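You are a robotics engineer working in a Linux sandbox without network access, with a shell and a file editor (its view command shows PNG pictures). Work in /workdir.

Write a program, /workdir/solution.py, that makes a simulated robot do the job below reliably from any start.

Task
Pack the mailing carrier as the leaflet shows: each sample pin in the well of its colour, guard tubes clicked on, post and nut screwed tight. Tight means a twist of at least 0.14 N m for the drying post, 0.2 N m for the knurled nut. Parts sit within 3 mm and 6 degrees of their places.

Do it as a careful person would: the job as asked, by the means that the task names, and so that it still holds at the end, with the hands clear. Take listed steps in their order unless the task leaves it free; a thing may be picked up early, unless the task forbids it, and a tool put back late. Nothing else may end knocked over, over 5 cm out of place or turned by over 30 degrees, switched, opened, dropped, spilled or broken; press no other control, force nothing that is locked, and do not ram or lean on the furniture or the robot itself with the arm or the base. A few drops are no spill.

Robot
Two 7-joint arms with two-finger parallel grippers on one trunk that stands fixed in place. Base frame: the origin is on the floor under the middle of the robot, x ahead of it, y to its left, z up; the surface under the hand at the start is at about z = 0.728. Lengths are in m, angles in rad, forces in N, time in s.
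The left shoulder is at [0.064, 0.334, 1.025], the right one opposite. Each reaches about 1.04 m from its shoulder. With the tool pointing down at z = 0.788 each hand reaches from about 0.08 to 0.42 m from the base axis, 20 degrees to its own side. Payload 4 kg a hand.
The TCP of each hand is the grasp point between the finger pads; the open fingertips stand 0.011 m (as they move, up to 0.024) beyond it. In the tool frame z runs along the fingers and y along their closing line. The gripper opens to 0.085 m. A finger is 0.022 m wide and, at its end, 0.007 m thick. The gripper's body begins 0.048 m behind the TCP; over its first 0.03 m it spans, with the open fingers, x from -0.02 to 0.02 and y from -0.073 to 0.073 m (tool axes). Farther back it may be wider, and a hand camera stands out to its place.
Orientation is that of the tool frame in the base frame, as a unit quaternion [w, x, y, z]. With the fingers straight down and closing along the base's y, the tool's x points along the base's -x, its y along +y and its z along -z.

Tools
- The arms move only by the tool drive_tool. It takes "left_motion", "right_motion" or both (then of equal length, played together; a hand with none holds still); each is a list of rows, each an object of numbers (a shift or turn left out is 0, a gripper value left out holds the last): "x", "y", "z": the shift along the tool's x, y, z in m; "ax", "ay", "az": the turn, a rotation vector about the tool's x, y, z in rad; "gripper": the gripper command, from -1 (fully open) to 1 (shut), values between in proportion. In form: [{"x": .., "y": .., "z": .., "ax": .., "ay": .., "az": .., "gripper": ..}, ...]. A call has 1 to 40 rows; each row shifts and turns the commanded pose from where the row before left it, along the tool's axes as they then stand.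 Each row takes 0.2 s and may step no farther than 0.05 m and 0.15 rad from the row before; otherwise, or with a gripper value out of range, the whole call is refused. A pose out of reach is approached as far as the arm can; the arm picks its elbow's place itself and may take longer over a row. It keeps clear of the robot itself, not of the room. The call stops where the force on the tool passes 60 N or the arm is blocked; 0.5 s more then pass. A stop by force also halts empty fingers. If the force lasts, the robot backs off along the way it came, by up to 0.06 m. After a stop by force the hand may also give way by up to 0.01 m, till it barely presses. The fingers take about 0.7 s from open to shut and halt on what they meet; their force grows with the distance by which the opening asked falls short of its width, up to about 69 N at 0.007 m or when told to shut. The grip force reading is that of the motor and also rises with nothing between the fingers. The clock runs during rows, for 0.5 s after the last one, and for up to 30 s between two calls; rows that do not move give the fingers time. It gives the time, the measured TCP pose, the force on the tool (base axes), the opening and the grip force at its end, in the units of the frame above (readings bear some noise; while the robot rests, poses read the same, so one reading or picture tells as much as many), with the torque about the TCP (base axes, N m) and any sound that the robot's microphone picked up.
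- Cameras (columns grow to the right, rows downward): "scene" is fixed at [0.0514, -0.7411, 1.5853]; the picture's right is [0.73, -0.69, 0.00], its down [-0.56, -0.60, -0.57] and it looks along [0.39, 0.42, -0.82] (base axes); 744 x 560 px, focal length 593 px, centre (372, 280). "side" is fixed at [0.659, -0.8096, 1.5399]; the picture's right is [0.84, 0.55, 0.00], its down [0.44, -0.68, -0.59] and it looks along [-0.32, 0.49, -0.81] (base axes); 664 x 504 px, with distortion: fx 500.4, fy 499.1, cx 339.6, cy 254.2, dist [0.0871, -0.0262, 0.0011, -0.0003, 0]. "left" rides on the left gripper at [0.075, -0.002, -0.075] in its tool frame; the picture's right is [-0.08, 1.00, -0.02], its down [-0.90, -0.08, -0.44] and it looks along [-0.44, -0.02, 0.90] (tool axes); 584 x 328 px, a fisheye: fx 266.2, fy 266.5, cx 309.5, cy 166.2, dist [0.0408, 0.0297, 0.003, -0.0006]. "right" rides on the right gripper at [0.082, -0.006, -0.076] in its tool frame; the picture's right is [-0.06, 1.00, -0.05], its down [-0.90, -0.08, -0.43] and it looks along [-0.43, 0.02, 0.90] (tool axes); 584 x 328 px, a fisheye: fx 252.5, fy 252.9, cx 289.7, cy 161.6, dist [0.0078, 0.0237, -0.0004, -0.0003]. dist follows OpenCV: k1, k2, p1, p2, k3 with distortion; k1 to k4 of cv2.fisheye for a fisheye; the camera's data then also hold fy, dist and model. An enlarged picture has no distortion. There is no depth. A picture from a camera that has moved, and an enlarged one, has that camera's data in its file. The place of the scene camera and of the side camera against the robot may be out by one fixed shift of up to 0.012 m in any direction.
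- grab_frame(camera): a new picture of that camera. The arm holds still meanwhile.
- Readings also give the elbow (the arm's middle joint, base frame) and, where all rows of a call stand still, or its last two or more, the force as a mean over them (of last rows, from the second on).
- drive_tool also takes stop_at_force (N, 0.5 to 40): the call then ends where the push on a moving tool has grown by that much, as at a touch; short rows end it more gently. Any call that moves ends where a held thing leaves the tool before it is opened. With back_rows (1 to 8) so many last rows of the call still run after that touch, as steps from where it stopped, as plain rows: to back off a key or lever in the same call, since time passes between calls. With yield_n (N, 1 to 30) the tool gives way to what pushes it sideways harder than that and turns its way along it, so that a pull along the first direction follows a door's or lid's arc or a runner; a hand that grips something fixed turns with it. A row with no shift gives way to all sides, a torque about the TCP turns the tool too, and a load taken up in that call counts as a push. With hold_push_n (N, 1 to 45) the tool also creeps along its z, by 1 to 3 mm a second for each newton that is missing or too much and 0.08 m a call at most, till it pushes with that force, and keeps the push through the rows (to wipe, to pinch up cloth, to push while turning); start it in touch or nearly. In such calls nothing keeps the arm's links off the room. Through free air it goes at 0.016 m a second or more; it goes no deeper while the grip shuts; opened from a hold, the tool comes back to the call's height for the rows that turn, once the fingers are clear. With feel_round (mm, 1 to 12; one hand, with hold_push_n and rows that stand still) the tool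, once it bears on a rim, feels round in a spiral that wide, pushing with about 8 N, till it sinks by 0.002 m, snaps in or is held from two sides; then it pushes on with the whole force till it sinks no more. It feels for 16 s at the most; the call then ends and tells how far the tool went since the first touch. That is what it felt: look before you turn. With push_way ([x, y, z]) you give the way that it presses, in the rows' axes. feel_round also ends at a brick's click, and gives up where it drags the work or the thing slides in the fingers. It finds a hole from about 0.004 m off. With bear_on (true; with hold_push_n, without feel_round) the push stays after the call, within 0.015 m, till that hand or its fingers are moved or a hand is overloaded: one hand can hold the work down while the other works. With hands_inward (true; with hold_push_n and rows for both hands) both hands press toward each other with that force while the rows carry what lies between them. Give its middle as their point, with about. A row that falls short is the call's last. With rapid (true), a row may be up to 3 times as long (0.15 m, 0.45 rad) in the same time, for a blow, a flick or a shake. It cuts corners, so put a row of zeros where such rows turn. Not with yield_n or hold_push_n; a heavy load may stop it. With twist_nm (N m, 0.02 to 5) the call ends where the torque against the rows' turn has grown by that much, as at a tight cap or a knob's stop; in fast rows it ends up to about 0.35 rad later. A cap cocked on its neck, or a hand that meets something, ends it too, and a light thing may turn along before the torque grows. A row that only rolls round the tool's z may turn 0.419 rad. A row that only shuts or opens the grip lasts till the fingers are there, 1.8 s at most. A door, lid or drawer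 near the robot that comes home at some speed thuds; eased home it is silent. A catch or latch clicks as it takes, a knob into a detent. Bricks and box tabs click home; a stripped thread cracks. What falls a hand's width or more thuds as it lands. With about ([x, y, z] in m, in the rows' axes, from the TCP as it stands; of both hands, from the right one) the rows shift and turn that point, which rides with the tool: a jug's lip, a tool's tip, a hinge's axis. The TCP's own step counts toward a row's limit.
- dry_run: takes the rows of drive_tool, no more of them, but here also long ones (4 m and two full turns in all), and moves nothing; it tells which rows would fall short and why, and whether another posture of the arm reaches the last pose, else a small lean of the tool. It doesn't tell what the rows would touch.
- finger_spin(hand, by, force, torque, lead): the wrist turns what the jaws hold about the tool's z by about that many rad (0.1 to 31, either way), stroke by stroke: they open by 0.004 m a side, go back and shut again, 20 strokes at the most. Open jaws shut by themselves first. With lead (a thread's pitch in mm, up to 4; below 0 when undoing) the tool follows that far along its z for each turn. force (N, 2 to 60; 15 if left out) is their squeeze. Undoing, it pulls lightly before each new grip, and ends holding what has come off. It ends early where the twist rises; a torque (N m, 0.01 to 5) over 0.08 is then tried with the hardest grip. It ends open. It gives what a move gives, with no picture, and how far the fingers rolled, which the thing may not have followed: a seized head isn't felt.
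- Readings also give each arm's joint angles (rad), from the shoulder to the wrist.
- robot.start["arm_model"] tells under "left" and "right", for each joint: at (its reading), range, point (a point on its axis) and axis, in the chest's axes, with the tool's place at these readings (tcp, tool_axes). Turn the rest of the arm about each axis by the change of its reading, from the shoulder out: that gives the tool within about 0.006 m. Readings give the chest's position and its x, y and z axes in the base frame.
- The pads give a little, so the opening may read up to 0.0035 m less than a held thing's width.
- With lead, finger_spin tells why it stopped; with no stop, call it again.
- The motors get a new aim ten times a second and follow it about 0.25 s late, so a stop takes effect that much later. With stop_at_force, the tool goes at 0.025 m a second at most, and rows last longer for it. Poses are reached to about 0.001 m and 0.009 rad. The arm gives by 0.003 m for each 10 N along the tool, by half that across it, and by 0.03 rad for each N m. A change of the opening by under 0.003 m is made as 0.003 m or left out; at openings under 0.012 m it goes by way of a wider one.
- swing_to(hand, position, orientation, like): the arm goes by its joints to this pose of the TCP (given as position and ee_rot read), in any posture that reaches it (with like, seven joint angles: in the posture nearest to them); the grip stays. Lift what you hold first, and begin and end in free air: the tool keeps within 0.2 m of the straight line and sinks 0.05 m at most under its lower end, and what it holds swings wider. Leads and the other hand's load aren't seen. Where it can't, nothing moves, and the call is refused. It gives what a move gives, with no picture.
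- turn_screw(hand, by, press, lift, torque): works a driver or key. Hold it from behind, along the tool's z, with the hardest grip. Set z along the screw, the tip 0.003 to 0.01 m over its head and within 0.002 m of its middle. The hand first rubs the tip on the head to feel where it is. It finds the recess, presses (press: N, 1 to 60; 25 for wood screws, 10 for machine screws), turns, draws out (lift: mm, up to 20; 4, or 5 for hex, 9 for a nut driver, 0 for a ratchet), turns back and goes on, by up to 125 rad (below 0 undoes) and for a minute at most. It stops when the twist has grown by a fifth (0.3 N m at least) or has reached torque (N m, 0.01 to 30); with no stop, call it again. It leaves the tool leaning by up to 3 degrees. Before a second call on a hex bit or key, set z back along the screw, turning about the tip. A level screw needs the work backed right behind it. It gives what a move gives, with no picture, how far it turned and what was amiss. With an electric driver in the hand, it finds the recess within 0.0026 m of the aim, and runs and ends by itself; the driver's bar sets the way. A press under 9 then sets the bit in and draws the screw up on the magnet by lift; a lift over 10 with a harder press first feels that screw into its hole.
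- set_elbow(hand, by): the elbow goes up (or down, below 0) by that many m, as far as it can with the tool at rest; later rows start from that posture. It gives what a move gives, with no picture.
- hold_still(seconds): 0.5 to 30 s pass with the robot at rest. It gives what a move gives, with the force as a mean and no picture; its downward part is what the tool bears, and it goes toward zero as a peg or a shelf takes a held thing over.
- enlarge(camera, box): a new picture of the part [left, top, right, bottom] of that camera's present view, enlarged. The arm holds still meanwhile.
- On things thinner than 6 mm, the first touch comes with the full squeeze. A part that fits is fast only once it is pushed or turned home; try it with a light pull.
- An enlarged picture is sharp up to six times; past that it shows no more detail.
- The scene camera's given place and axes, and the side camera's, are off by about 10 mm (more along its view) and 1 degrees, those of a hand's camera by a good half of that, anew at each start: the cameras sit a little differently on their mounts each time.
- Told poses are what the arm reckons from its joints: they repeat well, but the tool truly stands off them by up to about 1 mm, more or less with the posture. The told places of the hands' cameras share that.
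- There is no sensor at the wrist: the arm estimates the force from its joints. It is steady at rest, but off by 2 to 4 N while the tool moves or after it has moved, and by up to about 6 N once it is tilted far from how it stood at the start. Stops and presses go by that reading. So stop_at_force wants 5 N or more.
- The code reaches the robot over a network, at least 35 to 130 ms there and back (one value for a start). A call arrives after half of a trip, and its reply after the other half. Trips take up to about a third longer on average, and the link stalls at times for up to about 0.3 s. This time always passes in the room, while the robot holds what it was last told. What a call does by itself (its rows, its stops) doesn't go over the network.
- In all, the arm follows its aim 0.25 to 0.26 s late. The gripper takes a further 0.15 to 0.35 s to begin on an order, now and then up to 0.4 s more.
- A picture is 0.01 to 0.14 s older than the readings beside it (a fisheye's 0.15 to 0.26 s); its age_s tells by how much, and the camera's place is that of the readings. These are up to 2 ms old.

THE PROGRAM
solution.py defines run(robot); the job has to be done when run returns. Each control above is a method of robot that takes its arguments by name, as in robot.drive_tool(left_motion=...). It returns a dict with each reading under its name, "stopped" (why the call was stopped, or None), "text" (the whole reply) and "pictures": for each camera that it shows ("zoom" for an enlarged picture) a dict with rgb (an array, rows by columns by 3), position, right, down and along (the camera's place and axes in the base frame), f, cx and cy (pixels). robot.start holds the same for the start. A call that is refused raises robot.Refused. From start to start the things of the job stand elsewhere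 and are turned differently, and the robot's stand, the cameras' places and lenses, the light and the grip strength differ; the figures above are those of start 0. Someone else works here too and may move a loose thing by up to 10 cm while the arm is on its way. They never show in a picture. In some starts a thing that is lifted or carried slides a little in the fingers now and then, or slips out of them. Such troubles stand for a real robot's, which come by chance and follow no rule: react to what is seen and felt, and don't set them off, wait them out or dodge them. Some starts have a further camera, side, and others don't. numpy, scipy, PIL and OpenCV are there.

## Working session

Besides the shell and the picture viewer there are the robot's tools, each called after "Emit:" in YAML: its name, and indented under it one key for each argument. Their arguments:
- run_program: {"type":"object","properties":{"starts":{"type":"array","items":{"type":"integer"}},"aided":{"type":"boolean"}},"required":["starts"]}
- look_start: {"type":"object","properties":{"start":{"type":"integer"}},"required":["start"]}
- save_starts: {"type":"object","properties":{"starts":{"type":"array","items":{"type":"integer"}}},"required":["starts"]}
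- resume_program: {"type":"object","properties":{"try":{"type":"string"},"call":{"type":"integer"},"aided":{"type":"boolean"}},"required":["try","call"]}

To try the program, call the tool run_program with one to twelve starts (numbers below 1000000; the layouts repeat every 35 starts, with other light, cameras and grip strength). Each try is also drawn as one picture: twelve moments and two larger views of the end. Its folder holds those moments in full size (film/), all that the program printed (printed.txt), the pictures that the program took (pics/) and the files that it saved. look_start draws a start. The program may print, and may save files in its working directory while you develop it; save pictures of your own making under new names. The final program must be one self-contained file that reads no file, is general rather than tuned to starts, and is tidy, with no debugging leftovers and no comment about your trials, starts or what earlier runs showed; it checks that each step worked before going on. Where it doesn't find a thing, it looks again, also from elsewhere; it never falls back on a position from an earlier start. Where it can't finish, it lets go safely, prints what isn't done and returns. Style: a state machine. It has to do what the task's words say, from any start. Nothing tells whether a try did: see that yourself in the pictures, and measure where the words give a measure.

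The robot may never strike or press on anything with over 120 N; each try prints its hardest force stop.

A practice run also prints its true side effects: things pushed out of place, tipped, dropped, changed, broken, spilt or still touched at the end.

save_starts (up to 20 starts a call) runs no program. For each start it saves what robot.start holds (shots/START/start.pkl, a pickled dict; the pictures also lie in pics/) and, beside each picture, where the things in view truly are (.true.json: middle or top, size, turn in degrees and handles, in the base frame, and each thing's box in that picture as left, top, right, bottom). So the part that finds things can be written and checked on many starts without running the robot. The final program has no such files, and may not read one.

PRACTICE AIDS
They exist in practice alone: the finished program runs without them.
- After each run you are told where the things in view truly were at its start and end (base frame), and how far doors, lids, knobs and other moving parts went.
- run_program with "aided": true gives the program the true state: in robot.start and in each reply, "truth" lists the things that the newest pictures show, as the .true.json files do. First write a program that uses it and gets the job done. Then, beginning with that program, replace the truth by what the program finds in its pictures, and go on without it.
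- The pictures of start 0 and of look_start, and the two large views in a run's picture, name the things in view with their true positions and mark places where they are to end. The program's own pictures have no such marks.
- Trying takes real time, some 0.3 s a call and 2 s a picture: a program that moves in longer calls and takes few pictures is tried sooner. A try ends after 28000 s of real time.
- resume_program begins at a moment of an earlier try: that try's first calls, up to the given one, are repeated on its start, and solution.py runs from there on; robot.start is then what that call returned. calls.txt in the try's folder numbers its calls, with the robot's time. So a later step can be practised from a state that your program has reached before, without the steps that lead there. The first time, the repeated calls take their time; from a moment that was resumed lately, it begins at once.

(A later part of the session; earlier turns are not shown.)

```bash
cd /workdir && cat src/75_survey.py src/80_plan.py
```

```text
# ---------------------------------------------------------------------------------------------
# Keeping track of the loose parts
# ---------------------------------------------------------------------------------------------

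class Survey:
    """Looks for the loose parts and maps the table round them."""

    HEIGHT, PITCH, TILE = 0.43, 0.23, 0.085

    def __init__(self, cell, shapes, hues, steps):
        self.cell, self.shapes, self.hues, self.steps = cell, shapes, hues, steps
        self.edges, self.eyes = np.empty((2, 0, 3))
        self.sheet, self.along = np.empty((0, 3)), np.array([0.0, 1.0, 0.0])
        self.mapped = []
        self.fallen = set()

    def shortfall(self, sort):
        return (sum(step.sort == sort for step in self.steps)
                - sum(part.sort == sort for part in self.cell.parts if part.support))

    def missing(self):
        return sum(max(self.shortfall(sort), 0) for sort in {step.sort for step in self.steps})

    def astray(self, kind):
        """Whether a part of that kind has been lost, so that it may rest anywhere and in any way."""
        return kind in self.fallen or any(part.kind == kind and not part.support for part in self.cell.parts)

    def identify(self, arm, picture, kind, fit):
        """The part that a fit stands for, or None if its outline, colour or place is not that kind's."""
        if fit.support < (0.52 if kind == "tube" and fit.pose.lying else 0.6) or fit.shown < 0.35:
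            return None
        shape, carrier = self.shapes[kind], self.cell.carrier
        hue, saturation = tint(picture, shape, fit.pose, shape.skin)
        own_hue, palest, deepest = COLOURS[kind]
        if not palest <= saturation <= deepest or (own_hue is not None and hue_gap(hue, own_hue) > 20):
            return None
        well = int(hue_gap(hue, self.hues[arm]).argmin()) if kind == "pin" else None
        part = Part(kind, shape, fit.pose, well, fit.support)
        aboard = near_any(part.middle, [carrier.pose.p], carrier.shape.radius)
        if aboard and not (part.footing[2] < self.highest_rest(kind, well) and carrier.bears(part)):
            return None
        if kind != "tube" or fit.pose.lying:
            return part
        mouth = mouth_evidence(picture, shape, fit.pose) > 0.028
        if fit.pose.upright:
            return None if mouth else part
        # A tube's mouth is a bare ring, so anything else that fits in its place is the likelier.
        return replace(part, support=0.5 + 0.1 * fit.support) if mouth and not aboard else None

    def highest_rest(self, kind, well=None):
        """The level up to which a part that is still wanted may have come to rest on the carrier."""
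        return self.cell.table + max((step.seat[2] + (HANDLING[kind].entry + 5) * MM for step in self.steps
                                      if step.kind == kind and well in (None, step.well)), default=0.0)

    def examine(self, arm, picture, part):
        """A known part as the picture shows it, or None if it is not there."""
        fit = fit_resting(picture, part.shape, part.pose, thorough=True, screens=[self.cell.carrier])
        return self.identify(arm, picture, part.kind, fit)

    def stances(self, kind):
        if not self.astray(kind):
            return [LYING if kind == "tube" else STANDING]
        return [STANDING, LYING, LEANING] + [UPSIDE_DOWN] * (kind in ("tube", "nut"))

    def finds(self, arm, picture, kind, ground, half, likely):
        """The parts of that kind that rest in the square round ground, in places that are likely."""
        shape = self.shapes[kind]
        for turns in self.stances(kind):
            for _, guess in likely_poses(picture, shape, turns, ground, half)[:25]:
                if likely(Part(kind, shape, guess)):
                    measure = fit_lying_tube if kind == "tube" and guess.lying else fit_resting
                    fit = measure(picture, shape, guess, screens=[self.cell.carrier])
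                    if fit and fit.shown > 0.6:
                        yield self.identify(arm, picture, kind, fit)

    def discover(self, arm, picture, kind, centre, half):
        """The parts of that kind in the square round centre: on the table or, if astray, on the carrier."""
        sheet, carrier = cKDTree(self.sheet), self.cell.carrier

        def in_the_open(part):
            sight = np.linspace(part.middle, picture.camera.p, 80)
            return (sheet.query(sight)[0].min() > 8 * MM and not carrier.envelops(sight, 0.0).any()
                    and not carrier.overlaps(part))

        ground = flat(centre) + UP * self.cell.table
        yield from self.finds(arm, picture, kind, ground + UP * (0.012 if kind == "post" else 0.004), half, in_the_open)
        if self.astray(kind) and np.abs(ground - carrier.pose.p).max() < half + carrier.shape.radius:
            for level in np.arange(0.02, self.highest_rest(kind) - ground[2], 0.01)[-6:]:
                yield from self.finds(arm, picture, kind, ground + UP * level, half, carrier.bears)

    def confirm(self, arm, part):
        """Measures a part from close by. Returns what stands in its place, or None."""
        picture = arm.look(part.middle, part.shape.reach + 0.02)
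        finds = [self.examine(arm, picture, part)]
        if picture and not (finds[0] and finds[0].support > 0.75):
            finds += self.discover(arm, picture, part.kind, part.middle, 0.025)
        found, part.support = max(filter(None, finds), key=lambda find: find.support, default=None), 0.0
        if found:
            self.cell.parts = [other for other in self.cell.parts
                               if other is not part and not found.overlaps(other)] + [found]
        return found

    def in_plain_view(self, picture, part):
        points = part.skin[::7]
        shown = picture.shows(points)
        for other in (self.cell.carrier, *self.cell.parts) if shown.any() else ():
            if other is not part and other.support:
                shown &= ~other.hides(points, picture.camera.p)
        return shown.mean() > 0.9

    def scan(self, arm, centre, half):
        """Looks at the square round centre, and brings the list of parts up to date."""
        picture = arm.look(flat(centre) + UP * (self.cell.table + 0.02), 1.25 * half + 0.015)
        if picture is None:
            return
        known = [part for part in self.cell.parts
                 if np.abs(flat(part.middle - centre)).max() < half - 0.01 and self.in_plain_view(picture, part)]
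        finds = [self.examine(arm, picture, part) for part in known]
        for kind in {step.kind for step in self.steps}:
            finds += self.discover(arm, picture, kind, centre, half)
        for part in known:
            part.support = 0.0
        for find in sorted(filter(None, finds), key=lambda find: -find.support):
            self.note(find, picture.camera.p)
        self.cell.parts = [part for part in self.cell.parts if part.support or self.shortfall(part.sort) > 0]
        self.redraw()

    def note(self, find, eye):
        """Enters a find, unless a better one in its place or on its line of sight explains what was seen."""
        sight = find.middle + unit(eye - find.middle) * np.arange(-0.12, 0.12, 0.003)[:, None]
        parts = self.cell.parts
        twins = [part for part in parts if part.kind == find.kind and length(part.middle - find.middle) < 0.016]
        clashing = [part for part in parts if part.overlaps(find)]
        in_line = [part for part in parts if part.kind != "cover" and part.envelops(sight, -1 * MM).any()]
        if all(rival.support < find.support for rival in twins or clashing + in_line):
            for part in clashing:
                part.support = 0.0
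            self.cell.parts = [part for part in parts if part not in twins] + [find]

    def redraw(self):
        """Makes the map of the clutter: all edges that are no part's, and the whole leaflet."""
        for part in (self.cell.carrier, *self.cell.parts):
            levels = np.linspace(part.skin[:, 2].min(), part.skin[:, 2].max(), 9)[:, None, None]
            sights = on_level(self.eyes, self.edges, levels)
            foreign = ~part.envelops(sights, 5 * MM).any(axis=0)
            self.edges, self.eyes = self.edges[foreign], self.eyes[foreign]
        self.cell.clutter = np.vstack([self.edges[self.edges[:, 2] > self.cell.table + 4 * MM], self.sheet])

    def map_from(self, arm, centre, half):
        """Takes two small steps aside, and adds to the map what the three views show."""
        pictures, home = [arm.look(centre, half)], arm.aim
        for side in (-30 * DEG, 30 * DEG):
            arm.move(home.shifted(0.07 * heading(azimuth_of(arm.chain.shoulder - home.p) + side)))
            pictures.append(arm.look(centre, half))
        if all(pictures):
            points = relief(pictures, centre, half)
            self.edges = np.vstack([self.edges, points])
            self.eyes = np.vstack([self.eyes, np.broadcast_to(pictures[0].camera.p, points.shape)])
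            self.redraw()
            self.sheet, self.along = leaflet_sheet(self.edges, self.cell.table) or (self.sheet, self.along)
            self.redraw()

    def stations(self, centre, shift):
        """Places in front of the leaflet to look down on, nearest to centre first."""
        ahead = np.cross(self.along, UP) * np.sign(self.along[1])
        base = flat(self.cell.carrier.pose.p) + UP * self.cell.table
        places = [base + self.PITCH * ((across + shift) * self.along + (row + shift) * ahead)
                  for across in range(-2, 3) for row in (0, -1, -2)]
        return sorted((place for place in places if place[0] > 0.12),
                      key=lambda place: np.hypot((place - centre) @ self.along, 1.5 * (place - centre) @ ahead))

    def agenda(self):
        """The looks to take for what is missing: where it was last seen, then farther and farther off."""
        carrier = self.cell.carrier.pose.p
        leads = [part.middle for part in self.cell.parts if not part.support]
        centre = leads[0] if leads else carrier - [0.08, 0, 0]
        close = [partial(self.inspect, lead, None) for lead in leads]
        if near_any(carrier, leads, 0.16):
            close += [partial(self.inspect, carrier + aside, None) for aside in 0.04 * heading(around(3))]
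        places = (*leads, *self.stations(centre, 0.0), *self.stations(centre, 0.5))
        return close + [partial(self.visit, place) for place in places]

    def visit(self, place):
        """Looks over the wide ground round place, and maps it if that is not yet done."""
        place = flat(place) + UP * self.cell.table
        arm = self.cell.look_down(place, self.HEIGHT)
        if arm:
            for corner in heading(around(4) + 45 * DEG):
                self.scan(arm, place + corner * self.TILE * np.sqrt(2), self.TILE + 0.01)
            if not near_any(place, self.mapped, 0.17):
                self.map_from(arm, place, 0.24)
                self.mapped.append(place)

    def inspect(self, place, arm):
        """Looks closely at the ground round place, with that arm if it can."""
        if not near_any(place, self.mapped, 0.17):
            self.visit(place)
        arm = self.cell.look_down(flat(place) + UP * self.cell.table, 0.3, arm)
        if arm:
            self.scan(arm, place, 0.09)


# ---------------------------------------------------------------------------------------------
# The steps of the job, and how to take hold of a part for one
# ---------------------------------------------------------------------------------------------

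@dataclass(frozen=True)
class Handling:
    """How a kind of part is handled. Lengths are in mm, angles in degrees."""
    width: float         # between the jaws
    lowest_pad: float    # how far over its foot the fingertips stay
    pinch_lying: float   # how far from its foot it is taken when it lies
    squeeze: float       # by how much the opening asked falls short of the width
    tilt_at_seat: float  # how far the fingers may lean when it is fitted
    entry: float         # the height over its seat at which it first meets the carrier
    entered: float       # the height over its seat down to which it slides without force


HANDLING = {
    "pin": Handling(22.5, 11.5, 15, 4, 21, 10, 1.5),
    "tube": Handling(22.4, 13, 20, 5, 21, 7, 2.5),
    "post": Handling(24.3, 56, 55, 5, 1, 13, 7),
    "cover": Handling(35.6, 79, 85, 7, 41, 60, 2.5),
    "washer": Handling(26, 1.5, 4, 3, 11, 22, 6),
    "nut": Handling(28, 6, 11, 5, 1, 14, 10.3),
}
THREAD_PITCH = 1.25 * MM
# The hue of each kind, if it has one, and its least and greatest saturation.
COLOURS = {"pin": (None, 0.17, 1), "tube": (None, 0, 1), "post": (None, 0, 1), "cover": (None, 0, 1),
           "washer": (10, 0.35, 1), "nut": (45, 0.3, 1)}
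LEAST_TWIST = {"post": 0.14, "nut": 0.2}
TWIST_DOUBT = 0.22  # by how many N m a single reading of the twist may be off
STANDING_UP_TILT = 70
DETOUR = 10.0


@dataclass(eq=False)
class Step:
    """A part of that kind goes onto the carrier, with its foot at seat."""
    kind: str
    seat: np.ndarray
    well: int | None = None

    @property
    def sort(self):
        return self.kind, self.well


def leaflet_steps(scale):
    wells = WELL_CIRCLE * heading(around(6))
    seats = ([("pin", well + UP * WELL_FLOOR, number) for number, well in enumerate(wells)]
             + [("tube", well + UP * 40.7, None) for well in wells]
             + [(kind, UP * height, None) for kind, height in
                (("post", WELL_FLOOR), ("cover", 14.7), ("washer", 107.7), ("nut", 116.05))])
    return [Step(kind, seat * scale * MM, well) for kind, seat, well in seats]


@dataclass
class Grip:
    """A way to take a part: the tool's pose, the part's width between the jaws and their opening."""
    tool: Pose
    width: float
    opening: float = 0.0
    arm: Arm | None = None
    cost: float = np.inf

    def tilt_on(self, part):
        """By how many degrees the fingers lean from the part's axis."""
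        return angle_between(self.tool.axis, -part.pose.axis) / DEG


@dataclass
class Plan:
    """Take part with grip and bring the tool to goal: at the seat of step or, with none, on the table."""
    part: Part
    grip: Grip
    goal: Pose
    footing: np.ndarray
    step: Step | None = None
    cost: float = 0.0


def cheapest(choices):
    return min((choice for choice in choices if choice and choice.cost < np.inf),
               key=lambda choice: choice.cost, default=None)


class Planner:
    """Chooses arm, grip and goal. A part may have to be laid more handily, or stood up, on its way."""

    def __init__(self, cell, scale):
        self.cell, self.mm = cell, scale * MM
        self.free_places = []

    def note_place(self, footing):
        """Where a part stood on the bare table, another can be set down later."""
        if abs(footing[2] - self.cell.table) < 3 * MM and not near_any(footing, self.free_places, 0.02):
            self.free_places.append(footing)

    def grips(self, part):
        """All ways to take the part, as lists of those that hold it alike."""
        rule, axis = HANDLING[part.kind], part.pose.axis
        width = rule.width * self.mm

        def grip(R, point, bite, width):
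            return Grip(Pose(point + R[:, 2] * (bite - fingertip(width)), R), width)

        if not part.pose.lying:
            up, lowest = axis * np.sign(axis[2]), rule.lowest_pad * self.mm - part.shape.height / 2
            for tilt in np.radians([0, 10, -10, 20, -20, 30, 40] if part.pose.upright else [-25, -31, -37]):
                height = (lowest if part.pose.upright else -7 * MM) + MM * (4 * np.cos(tilt) + 11 * abs(np.sin(tilt)))
                yield [grip(turn_onto(UP, up) @ tool_turn(azimuth, tilt), part.middle + up * height, 4 * MM, width)
                       for azimuth in around(24)]
            return
        pinch = part.pose.outward(UP * rule.pinch_lying * self.mm)
        ways = [(0, tilt, 0, pinch, width) for tilt in (0, 15, -22, -29, 30, -35, 45, 55)]
        ways += [(0, tilt, roll, pinch, width) for tilt in (0, 20, 32, -30) for roll in (-17, 17, -24, 24)]
        if part.kind == "tube":
            ways += [(90, tilt, 0, part.middle, part.shape.height) for tilt in (0, -15, 15, 30, 45)]
        for (*angles, point, span), half_turn in itertools.product(ways, (0, np.pi)):
            aside, tilt, roll = np.radians(angles)
            R = turn(axis * roll) @ tool_turn(azimuth_of(axis) + aside + half_turn, tilt)
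            corner = 11 * MM * abs(R[2, 0]) + (span / 2 + 9 * MM) * abs(R[2, 1])
            room = point[2] - part.footing[2] - 1.2 * MM
            yield [grip(R, point, min((corner - room) / R[2, 2], 6 * MM), span)]

    def pose_cost(self, arm, tool, opening, obstacles, lift):
        """How awkward and how tight it is to bring the tool down by lift to that pose."""
        strain = arm.chain.strain(tool, tool.shifted(UP * lift))
        if strain == np.inf:
            return strain
        boxes = arm.boxes(opening)
        gaps, heights = self.cell.gaps(tool, boxes, obstacles)
        for height in np.arange(0.025, lift + 0.02, 0.03) if gaps.min() > 0 else ():
            gaps = np.minimum(gaps, self.cell.gaps(tool.shifted(UP * height), boxes, obstacles)[0])
        fingers, rest = gaps[:4].min() / MM, min(gaps[4:].min(), heights[4:].min()) / MM
        if fingers < 0.4 or rest < 3:
            return np.inf
        return strain + 3 / fingers + 8 / rest + 0.03 * abs(arm.chain.posture(tool)[6])

    def usable_grips(self, part, arms, most_tilt):
        """The best grip of each arm for each way to hold the part that leans no more from its axis."""
        obstacles = self.cell.obstacles(part)
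        for grips, arm in itertools.product(self.grips(part), arms):
            if grips[0].tilt_on(part) < most_tilt:
                effort = (2 * angle_between(grips[0].tool.axis, -UP) + 18 * grips[0].tool.R[2, 1] ** 2
                          + length(arm.tool.p - self.cell.carrier.middle))
                for slack, extra in ((12 * MM, 0.0), (6 * MM, 1.5)):
                    best = cheapest(replace(grip, arm=arm, opening=grip.width + slack, cost=effort + extra
                                            + self.pose_cost(arm, grip.tool, grip.width + slack, obstacles, HOVER))
                                    for grip in grips)
                    if best:
                        yield best
                        break

    def deliver(self, part, grip, targets, step=None):
        """The best plan to bring the part in that grip to one of the targets: (pose, cost) pairs."""
        obstacles, held = self.cell.obstacles(part), part.pose.inverse() @ grip.tool
        lift = self.clear_height(step) if step else HOVER

        def plan_for(pose, cost):
            goal = pose @ held
            if pose.lying:
                lean = np.arctan2(np.cross(UP, goal.axis) @ pose.axis, -goal.axis[2])
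                goal = goal.turned(turn(pose.axis * lean), pose.p)
            return Plan(part, grip, goal, part.shape.footing(pose), step,
                        grip.cost + cost + self.pose_cost(grip.arm, goal, grip.opening, obstacles, lift))

        return cheapest(itertools.starmap(plan_for, targets))

    def transfer(self, part, grips, targets, step=None):
        best = None
        for grip in sorted(grips, key=lambda grip: grip.cost):
            if targets and (best is None or grip.cost + min(cost for _, cost in targets) + 0.6 < best.cost):
                best = cheapest([best, self.deliver(part, grip, targets, step)])
        return best

    def clear_height(self, step):
        """How high over its seat a part is clear of all that is on the carrier."""
        return self.cell.carrier.shape.height - step.seat[2] + 0.012

    def rest_places(self, part):
        """The best few of the places where parts have stood that are free now."""
        others = cKDTree(flat(self.cell.obstacles(part)))
        rooms = [others.query(flat(place))[0] - part.shape.radius for place in self.free_places]
        ranked = sorted(zip(rooms, self.free_places), key=lambda pair: length(
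            pair[1] - self.cell.carrier.pose.p + [0.12, 0, 0]) - 4 * min(pair[0], 0.04))
        return [place for room, place in ranked if room > 0.008][:5]

    @staticmethod
    def upright_at(part, foot, cost):
        upright = turn_onto(part.pose.axis, UP) @ part.pose.R
        return [(Pose(foot, turn(UP * yaw) @ upright), cost) for yaw in around(18)]

    def seat_targets(self, part, step):
        return self.upright_at(part, self.cell.carrier.pose.outward(step.seat), 0.0)

    def standing_targets(self, part):
        """Upright poses on free places from which one arm can take the part straight to the carrier."""
        def serves(arm, *points):
            return arm.chain.strain(*(Pose(p + UP * 0.14, tool_turn(azimuth_of(p - arm.chain.shoulder), 0.0))
                                      for p in points)) < np.inf

        return [target for rank, place in enumerate(self.rest_places(part))
                if any(serves(arm, place, self.cell.carrier.pose.p) for arm in self.cell.arms)
                and not (part.pose.upright and length(place - part.pose.p) < 0.03)
                for target in self.upright_at(part, place, DETOUR + 0.25 * rank)]

    def lying_targets(self, part):
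        """Lying poses on free places from which the part can be stood up."""
        start, standing, targets, known = part.pose, self.standing_targets(part), [], {}

        def stand_up_cost(grip):
            hold = grip.arm, *np.round(part.pose.axis @ grip.tool.R, 2)
            if hold not in known:
                plan = self.deliver(part, grip, standing)
                known[hold] = plan.cost - grip.cost if plan else np.inf
            return grip.cost + known[hold]

        for place, axis in itertools.product(self.rest_places(part), heading(around(10))):
            part.pose = part.shape.resting(turn_onto(UP, axis), place)
            costs = map(stand_up_cost, self.usable_grips(part, self.cell.arms, STANDING_UP_TILT))
            targets.append((part.pose, DETOUR + min(costs, default=np.inf)))
        part.pose = start
        return [target for target in targets if target[1] < np.inf]

    def plan(self, part, step, arms, held=None):
        """How to bring the part nearer to its step's seat, with one of the arms or in the grip held."""
        def grips(most_tilt):
            if held:
                return [held] if held.tilt_on(part) < most_tilt + 4 else []
            return self.usable_grips(part, arms, most_tilt)

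        direct = step and self.transfer(part, grips(HANDLING[part.kind].tilt_at_seat),
                                        self.seat_targets(part, step), step)
        upright = direct or self.transfer(part, grips(STANDING_UP_TILT), self.standing_targets(part))
        if upright or (part.pose.upright and not held):
            return upright
        return self.transfer(part, grips(180), self.lying_targets(part))
```

```bash
cd /workdir && cat src/90_machine.py
```

```text
# ---------------------------------------------------------------------------------------------
# The state machine
# ---------------------------------------------------------------------------------------------

class Packer:
    """Each state is a method that does its piece, checks it and returns the next state.

    find_base > calibrate > choose (> search, inspect) > approach > take > carry > align > insert
    (> click, screw) > check > choose ... > finish. A part that has to be turned over on its way goes
    from carry to set_down and is chosen again. Any Setback leads to recover.
    """

    PATIENCE = 14

    def __init__(self, robot):
        self.cell = Cell(robot)
        self.steps = leaflet_steps(1.0)
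        self.survey = self.planner = self.plan = self.way_back = self.agenda = self.uncovered = None
        self.inspected, self.undone = [], []
        self.attempts = self.not_found = 0

    def run(self):
        state = self.find_base
        while state:
            try:
                state = state() if self.attempts < self.PATIENCE else self.give_up()
            except Setback as setback:
                print(f"{state.__name__}: {setback}")
                self.attempts += 1
                state = self.recover
        print("not done: " + ", ".join(step.kind for step in self.undone) if self.undone
              else "the carrier is packed")

    @property
    def arm(self):
        return self.plan.grip.arm

    # Getting to know the table

    def find_base(self):
        cell = self.cell
        between = flat(np.mean([arm.chain.shoulder for arm in cell.arms], axis=0)) + [0.52, 0, cell.table]
        for offset in ((0, 0, 0), (0, -0.24, 0), (0, 0.24, 0), (-0.2, 0.12, 0), (-0.2, -0.12, 0), (0.12, 0, 0)):
            arm = cell.look_down(between + offset, 0.45)
            picture = arm and arm.look(between + offset, 0.23)
            pose = picture and spot_carrier(picture, SHAPES["base"], between + offset, 0.18,
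                                            np.arange(-0.05, 0.06, 0.01))
            if pose:
                cell.carrier = Part("base", SHAPES["base"], pose)
                cell.clutter = cell.unknown_ground()
                return self.calibrate
        raise Setback("the carrier base was not found")

    def calibrate(self):
        cell = self.cell
        shape, guess, middle = cell.carrier.shape, cell.carrier.pose, cell.carrier.middle
        sightings, hues = {arm: [] for arm in cell.arms}, {arm: [] for arm in cell.arms}
        for arm in sorted(cell.arms, key=lambda arm: length(arm.tool.p - middle)):
            poses = cell.viewpoints(arm, middle, (-25, -5, 15, 35), (0.23, 0.3, 0.4), (-0.3, 0.3))
            for pose in telling_views(arm, middle, poses, 7):
                cell.travel(arm, pose)
                picture = arm.look(middle, 0.085)
                found = picture and spot_carrier(picture, shape, guess.p, 0.04, np.arange(-0.03, 0.035, 0.01))
                if found:
                    sixths = np.round(azimuth_of((found.R.T @ guess.R)[:, 0]) / (60 * DEG))
                    found = found.rolled(sixths * 60 * DEG)
                    sightings[arm].append((camera_pose(picture.data), picture.camera.inverse() @ found))
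                    hues[arm].append(well_hues(picture, shape, found))
            if len(sightings[arm]) < 4:
                raise Setback("the base could not be measured from enough sides")
        corrections, pose, scale = solve_mounts(list(sightings.values()), guess)
        for arm, correction in zip(cell.arms, corrections):
            arm.correction = correction
        shapes = {kind: shape.scaled(scale) for kind, shape in SHAPES.items()}
        cell.carrier, cell.table = Part("base", shapes["base"], pose), pose.p[2]
        self.steps, self.uncovered = leaflet_steps(scale), shapes["base"]
        self.planner = Planner(cell, scale)
        self.survey = Survey(cell, shapes, {arm: middle_hue(seen) for arm, seen in hues.items()}, self.steps)
        return self.find_leaflet

    def find_leaflet(self):
        behind = self.cell.carrier.pose.p + [0.1, 0, 0]
        arm = self.cell.look_down(behind, 0.55)
        if arm:
            self.survey.map_from(arm, behind, 0.33)
        return self.choose

    def find_carrier(self):
        """Finds the carrier again when it has been moved; the colours of its wells tell its turn."""
        carrier = self.cell.carrier
        arm = self.cell.look_down(carrier.pose.p, 0.36 + 0.02 * self.attempts, self.arm)
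        picture = arm and arm.look(carrier.middle, 0.17)
        pose = picture and spot_carrier(picture, self.uncovered, carrier.pose.p, 0.13, [0.0], sixths=6)
        if not pose:
            raise Setback("the carrier was not found again")
        level = Pose(flat(pose.p) + UP * self.cell.table, turn(UP * azimuth_of(pose.R[:, 0])))
        carrier.support, carrier.pose = 1.0, min(map(level.rolled, around(6)), key=lambda pose: np.nansum(
            hue_gap(well_hues(picture, self.survey.shapes["base"], pose), self.survey.hues[arm])))
        return self.recover

    def search(self):
        if self.agenda is None:
            self.agenda = self.survey.agenda()
        if self.agenda:
            self.agenda.pop(0)()
        else:
            self.not_found = self.survey.missing()
            self.attempts += 3
        return self.choose

    def inspect(self):
        """Looks again at the ground where the hand is about to go."""
        places = [self.plan.part.middle] if self.plan.step else [self.plan.goal.p, self.plan.part.middle]
        for place in places:
            if not near_any(place, self.inspected, 0.03):
                self.survey.inspect(place, self.arm)
                self.inspected.append(place)
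                return self.choose
        return self.approach

    # Fetching a part

    def due(self, part):
        """The step that the part can serve now; of several, the one farthest from the robot."""
        steps = [step for step in self.steps if step.kind == self.steps[0].kind and step.sort == part.sort]
        return max(steps, key=lambda step: self.seat(step)[0], default=None)

    def seat(self, step):
        return self.cell.carrier.pose.outward(step.seat)

    def choose(self):
        if not self.steps:
            return self.finish
        if self.survey.missing() > self.not_found:
            return self.search
        cell, plans = self.cell, []
        self.agenda, self.not_found = None, self.survey.missing()
        parts = [part for part in cell.parts if part.support and self.due(part)]
        for part in sorted(parts, key=lambda part: (not part.pose.upright, not near_any(part.middle, self.inspected, 0.03),
                                                    length(part.middle - cell.carrier.middle))):
            plans.append(self.planner.plan(part, self.due(part), cell.arms))
            if plans[-1] and plans[-1].cost < (0.5 if part.pose.upright else 1.6) * DETOUR:
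                break
        if not any(plans):
            self.survey.fallen.add(self.steps[0].kind)
            self.not_found = 0
            for part in parts:
                self.survey.inspect(part.middle, None)
            raise Setback(f"there is no {self.steps[0].kind} that can be taken")
        self.plan = cheapest(plans)
        return self.inspect

    def approach(self):
        arm, kind, grip = self.arm, self.plan.part.kind, self.plan.grip
        self.cell.travel(arm, grip.tool.shifted(UP * HOVER), grip.opening)
        part = self.survey.confirm(arm, self.plan.part)
        if not part or not self.due(part):
            raise Setback(f"the {kind} is not where it was")
        plan = self.planner.plan(part, self.due(part), [arm])
        if not plan:
            raise Setback(f"the {kind} cannot be taken as planned")
        self.plan = plan
        return self.take

    def take(self):
        arm, part, grip = self.arm, self.plan.part, self.plan.grip
        self.cell.travel(arm, grip.tool.shifted(UP * HOVER), grip.opening)
        arm.move(grip.tool.shifted(UP * 0.03), step=0.015)
        picture = arm.look(part.middle, part.shape.reach + 0.008)
        fit = fit_resting(picture, part.shape, part.pose, screens=[self.cell.carrier])
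        shift = fit.pose.outward(part.shape.middle) - part.middle
        if fit.support < 0.5 or length(shift) > 4 * MM:
            raise Setback(f"the {part.kind} has shifted")
        part.pose, goal = fit.pose, grip.tool.shifted(shift)
        arm.move(goal.shifted(UP * 0.025), goal, step=0.005, stop_at_force=7)
        if length(arm.tool.p - goal.p) > 3 * MM:
            raise Setback("the fingers met something")
        arm.sounds, self.way_back = "", Plan(part, grip, goal, part.footing)
        self.close_fingers()
        self.planner.note_place(part.footing)
        return self.fasten if self.on_seat() else self.carry

    def close_fingers(self):
        arm, part = self.arm, self.plan.part
        arm.load, arm.in_hand = part, arm.tool.inverse() @ part.pose
        arm.grip(self.plan.grip.width - HANDLING[part.kind].squeeze * MM)
        if not self.holding():
            raise Setback(f"the {part.kind} is not between the fingers")

    def holding(self):
        short = (self.plan.grip.width - self.arm.opening) / MM
        return -1.5 < short < HANDLING[self.plan.part.kind].squeeze - 0.7

    def measure_load(self):
        """Sees how the part sits in the fingers; it may have slid or swung between them, and rubber squashes."""
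        arm, part = self.arm, self.arm.load
        part.pose = arm.tool @ arm.in_hand
        picture = arm.look(part.middle, part.shape.reach + 0.008)
        if not picture or not self.holding():
            raise Setback(f"the {part.kind} has left the fingers")
        squashes = [0.0] + [1.01 - arm.opening / self.plan.grip.width] * (part.kind == "washer")
        fit = max((fit_held(picture, part.shape, arm.in_hand, squash) for squash in squashes),
                  key=lambda fit: fit.support)
        if fit.support < 0.45:
            raise Setback(f"the {part.kind} does not show in the fingers")
        arm.in_hand, part.pose = picture.tool.inverse() @ fit.pose, fit.pose

    def measure_carrier(self):
        """Measures the base and what stands on it. They show through the cover, too."""
        arm, carrier, shape = self.arm, self.cell.carrier, self.uncovered
        picture = arm.look(carrier.pose.outward(shape.middle), shape.reach)
        screens = [arm.load] if arm.load and arm.load.kind != "cover" else []
        guesses = (carrier.pose.rolled(-angle * DEG) for angle in sorted(range(-28, 29, 4), key=abs))
        fit = best_fit(picture, shape, guesses, [5 * MM, 5 * MM, 2 * MM, 1e-5, 1e-5, 0.1],
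                       carrier.support - 0.06, screens=screens)
        if fit.support < 0.4:
            carrier.support = 0.0
            raise Setback("the carrier is not where it was")
        carrier.pose, carrier.support = fit.pose, fit.support

    def carry(self):
        arm, part = self.arm, self.plan.part
        arm.rise(0.04, step=0.012)
        self.measure_load()
        held = replace(self.plan.grip, tool=arm.tool)
        self.plan = self.planner.plan(part, self.due(part), [arm], held) or self.way_back
        step = self.plan.step
        self.cell.travel(arm, self.plan.goal.shifted(UP * (self.planner.clear_height(step) if step else 0.03)))
        return self.align if step else self.set_down

    def tool_for(self, foot):
        """The tool pose at which the held part stands upright on foot."""
        held = self.arm.tool @ self.arm.in_hand
        return self.arm.tool.turned(turn_onto(held.axis, UP), held.p).shifted(foot - held.p)

    def let_go(self, then=()):
        arm = self.arm
        arm.ease_off()
        if arm.load:
            arm.load.pose, arm.load = arm.tool @ arm.in_hand, None
        arm.drive([arm.grip_row(self.plan.grip.opening), *then])

    def set_down(self):
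        arm, part, footing = self.arm, self.plan.part, self.plan.footing
        self.measure_load()
        goal = self.tool_for(footing) if part.pose.upright else arm.tool.shifted(UP * (footing - part.footing))
        arm.move(goal.shifted(UP * 0.012), step=0.008)
        arm.move(goal.shifted(-UP * 0.5 * MM), step=0.002, stop_at_force=6)
        self.let_go()
        arm.rise(0.05, step=0.012)
        self.attempts += 1
        return self.choose

    # Fitting a part

    def align(self):
        arm, entry = self.arm, HANDLING[self.plan.part.kind].entry * self.planner.mm
        for height in (entry + 0.008, entry + 0.002):
            self.measure_load()
            self.measure_carrier()
            goal = self.tool_for(self.seat(self.plan.step))
            arm.move(goal.shifted(UP * max((arm.aim.p - goal.p)[2], height)), goal.shifted(UP * height), step=0.008)
        return self.insert

    def height(self):
        """How far the part is over its seat."""
        return (self.plan.part.pose.p - self.seat(self.plan.step))[2]

    def on_seat(self):
        """Whether the part is as far onto its seat as it goes without being pressed or turned."""
        part, step = self.plan.part, self.plan.step
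        return (step and near_any(part.pose.p, [self.seat(step)], 3 * MM)
                and self.height() < HANDLING[part.kind].entered * self.planner.mm)

    def insert(self):
        arm, part = self.arm, self.plan.part
        for force in (8, 11, 15):
            goal = self.tool_for(self.seat(self.plan.step))
            arm.move(goal.shifted(UP * self.height()), goal.shifted(-UP * 1.5 * MM),
                     step=0.004 if part.kind == "cover" else 0.002, stop_at_force=force)
            self.measure_load()
            self.measure_carrier()
            DEBUG('inserted', part.kind, (part.pose.p - self.seat(self.plan.step)) / MM)
            if self.on_seat():
                return self.fasten
        raise Setback(f"the {part.kind} does not go onto its seat")

    def fasten(self):
        return {"tube": self.click, "post": self.screw, "nut": self.screw}.get(self.plan.part.kind, self.check)

    def press_home(self):
        """Presses harder and harder, until the snap is heard or the fingers slide. Tells if it was heard."""
        arm, level = self.arm, self.arm.tool.p[2]
        for push in (14, 22, 30, 38, 45):
            if "snap" in arm.sounds or arm.tool.p[2] < level - 5 * MM:
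                break
            if push == 22:
                arm.grip(0.0)
            arm.press(push)
        return "snap" in arm.sounds

    def click(self):
        return self.check if self.press_home() else self.press_cap

    def press_cap(self):
        """Presses on the tube's cap with the tips of the shut fingers."""
        arm = self.arm
        cap = self.seat(self.plan.step) + UP * self.plan.part.shape.height
        self.let_go()
        arm.rise(0.04, step=0.012)
        arm.grip(0.0)
        lowest = arm.tool.outward(np.array([-11 * MM * np.clip(6 * arm.tool.R[2, 0], -1, 1), 0, fingertip(0.0)]))
        goal = arm.tool.shifted(cap - lowest)
        arm.move(goal.shifted(UP * 0.008), goal.shifted(-UP * 2 * MM), step=0.002, stop_at_force=7)
        self.press_home()
        arm.ease_off()
        arm.rise(0.01)
        return self.check

    def free_roll(self, way):
        """How far the hand can roll about its axis that way round, 1 being the way that tightens."""
        arm, obstacles = self.arm, self.cell.obstacles(self.plan.part)
        boxes = arm.boxes(self.plan.grip.opening)[4:]
        limit = max(1.8 - way * arm.chain.signs[6] * arm.joints[6], 0.0)
        return next((angle for angle in np.arange(0, limit, 0.1) if self.cell.gaps(
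            arm.aim.rolled(way * (angle + 0.1)), boxes, obstacles)[0].min() < 3 * MM), limit)

    def measure_fitted(self, heights):
        """Measures the part where it is on the carrier, starting from those heights over its seat."""
        part = self.plan.part
        self.measure_carrier()
        guesses = [Pose(self.seat(self.plan.step) + UP * height, np.eye(3)) for height in heights]
        picture = self.arm.look(guesses[0].outward(part.shape.middle), part.shape.reach + 0.008)
        fit = best_fit(picture, part.shape, guesses, [0.5 * MM, 0.5 * MM, 4 * MM, 0.03, 0.03, 0.01], 0.75,
                       screens=[self.cell.carrier])
        if fit.support < 0.45:
            raise Setback(f"the {part.kind} does not show on its seat")
        part.pose = fit.pose
        DEBUG('fitted', part.kind, (fit.pose.p - self.seat(self.plan.step)) / MM, angle_between(fit.pose.axis, UP) / DEG, fit.support, 'carrier', self.cell.carrier.pose.p / MM, azimuth_of(self.cell.carrier.pose.R[:, 0]) / DEG, self.cell.carrier.support)

    def wind_back(self):
        self.let_go(then=self.arm.roll_rows(-self.free_roll(-1), 0.3))

    def take_again(self):
        """Lets go of the part on its thread, winds the wrist back and takes it anew, right on its axis."""
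        arm, height, rule = self.arm, self.height(), HANDLING[self.plan.part.kind]
        self.wind_back()
        self.measure_fitted(height + np.array([0, -2, 2]) * MM)
        over = self.height() + rule.lowest_pad * self.planner.mm + fingertip(self.plan.grip.width)
        arm.move(Pose(self.seat(self.plan.step) + UP * over, tool_turn(azimuth_of(arm.tool.R[:, 0]), 0.0)), step=0.004)
        self.close_fingers()

    def screw(self):
        """Runs the part down its thread, stroke by stroke, until it is about to bear."""
        arm, carrier, in_vain, lowest = self.arm, self.cell.carrier, 0.0, self.height()
        while self.height() > 0.7 * MM:
            before = carrier.pose.R[:, 0]
            angle = min(self.free_roll(1), (self.height() - 0.4 * MM) / THREAD_PITCH * 2 * np.pi)
            arm.drive([{"z": 1.2 * MM}, *arm.roll_rows(angle, 0.3)])
            self.take_again()
            if angle_between(before, carrier.pose.R[:, 0]) > 5 * DEG and self.height() < 2 * MM:
                break
            in_vain += max(angle, 0.5)
            if self.height() < lowest - 0.4 * MM:
                in_vain, lowest = 0.0, self.height()
            if in_vain > 4 * np.pi:
                raise Setback(f"the {self.plan.part.kind} does not run down its thread")
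        return self.tighten

    def idle_twist(self):
        """What the twist reads, on average, while the open hand rolls the way that tightens."""
        arm, readings = self.arm, []
        self.wind_back()
        for angle in [self.free_roll(1) / 16] * 12:
            arm.drive(arm.roll_rows(angle, 0.06) + [{}] * 2)
            readings.append(arm.moment[2])
        DEBUG('idle', np.array(readings), np.mean(readings))
        self.take_again()
        return np.mean(readings)

    def tighten(self):
        """Twists on in small steps, with the carrier pressed to the table so that it does not turn along."""
        arm, carrier, least = self.arm, self.cell.carrier, LEAST_TWIST[self.plan.part.kind]
        idle, push, twists = self.idle_twist(), 14, []
        for _ in range(45):
            slid = (self.seat(self.plan.step) - (arm.tool @ arm.in_hand).p)[2]
            if self.free_roll(1) < 0.25 or slid > 3.5 * MM:
                self.take_again()
            if not arm.pressing:
                arm.grip(0.0)
            before = carrier.pose.R[:, 0]
            arm.press(push, arm.roll_rows(0.25, 0.06))
            twists.insert(0, arm.moment[2] - idle)
            self.measure_carrier()
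            DEBUG('twist', twists[0], 'dragged', angle_between(before, carrier.pose.R[:, 0]) / DEG, 'slid', slid / MM, 'push', push)
            counts = np.arange(len(twists)) + 1
            if (np.cumsum(twists) / counts - TWIST_DOUBT / np.sqrt(counts)).max() > 1.2 * least:
                return self.check
            if angle_between(before, carrier.pose.R[:, 0]) > 3 * DEG:
                push = min(push + 9, 41)
        if np.mean(twists[:20]) < least:
            raise Setback(f"the {self.plan.part.kind} does not get tight")
        return self.check

    def check(self):
        step, part, carrier = self.plan.step, self.plan.part, self.cell.carrier
        self.let_go()
        self.arm.rise(0.05, step=0.012)
        self.measure_fitted([0, 3 * MM])
        if length(part.pose.p - self.seat(step)) > 2.2 * MM or angle_between(part.pose.axis, UP) > 4 * DEG:
            raise Setback(f"the {part.kind} is not home on its seat")
        carrier.shape = carrier.shape.joined(part.shape, step.seat)
        if part.kind in ("pin", "tube", "post"):
            self.uncovered = carrier.shape
        self.cell.parts.remove(part)
        self.steps.remove(step)
        self.attempts, self.inspected = 0, []
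        return self.choose

    # Setbacks and the end

    def recover(self):
        """Finds out whether the part is still held, and gets the hand into free air."""
        self.inspected = []
        if self.plan is None:
            return self.choose if self.survey or not self.steps else self.find_base
        arm, part = self.arm, self.plan.part
        arm.ease_off()
        if arm.load and self.on_seat():
            self.let_go()
        elif arm.load and not self.holding():
            self.let_go()
            part.pose, part.support = part.shape.resting(part.pose.R, flat(part.middle) + UP * self.cell.table), 0.0
        if arm.tool.p[2] < self.cell.table + 0.19:
            arm.rise(0.04, step=0.012)
        if not self.cell.carrier.support:
            return self.find_carrier
        return self.carry if arm.load else self.choose

    def give_up(self):
        """Drops the steps that are left, so that a held part is put away; failing that, lowers it where it is."""
        self.attempts = self.PATIENCE - 4
        if self.steps:
            self.undone, self.steps[:] = list(self.steps), []
            return self.recover
        if self.plan and self.arm.load:
            self.arm.move(self.arm.aim.shifted(-UP * 0.3), step=0.005, stop_at_force=7)
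            self.let_go()
            self.arm.rise(0.1, step=0.012)
        return None

    def finish(self):
        for arm in self.cell.arms:
            self.cell.park(arm)


def run(robot):
    Packer(robot).run()
```

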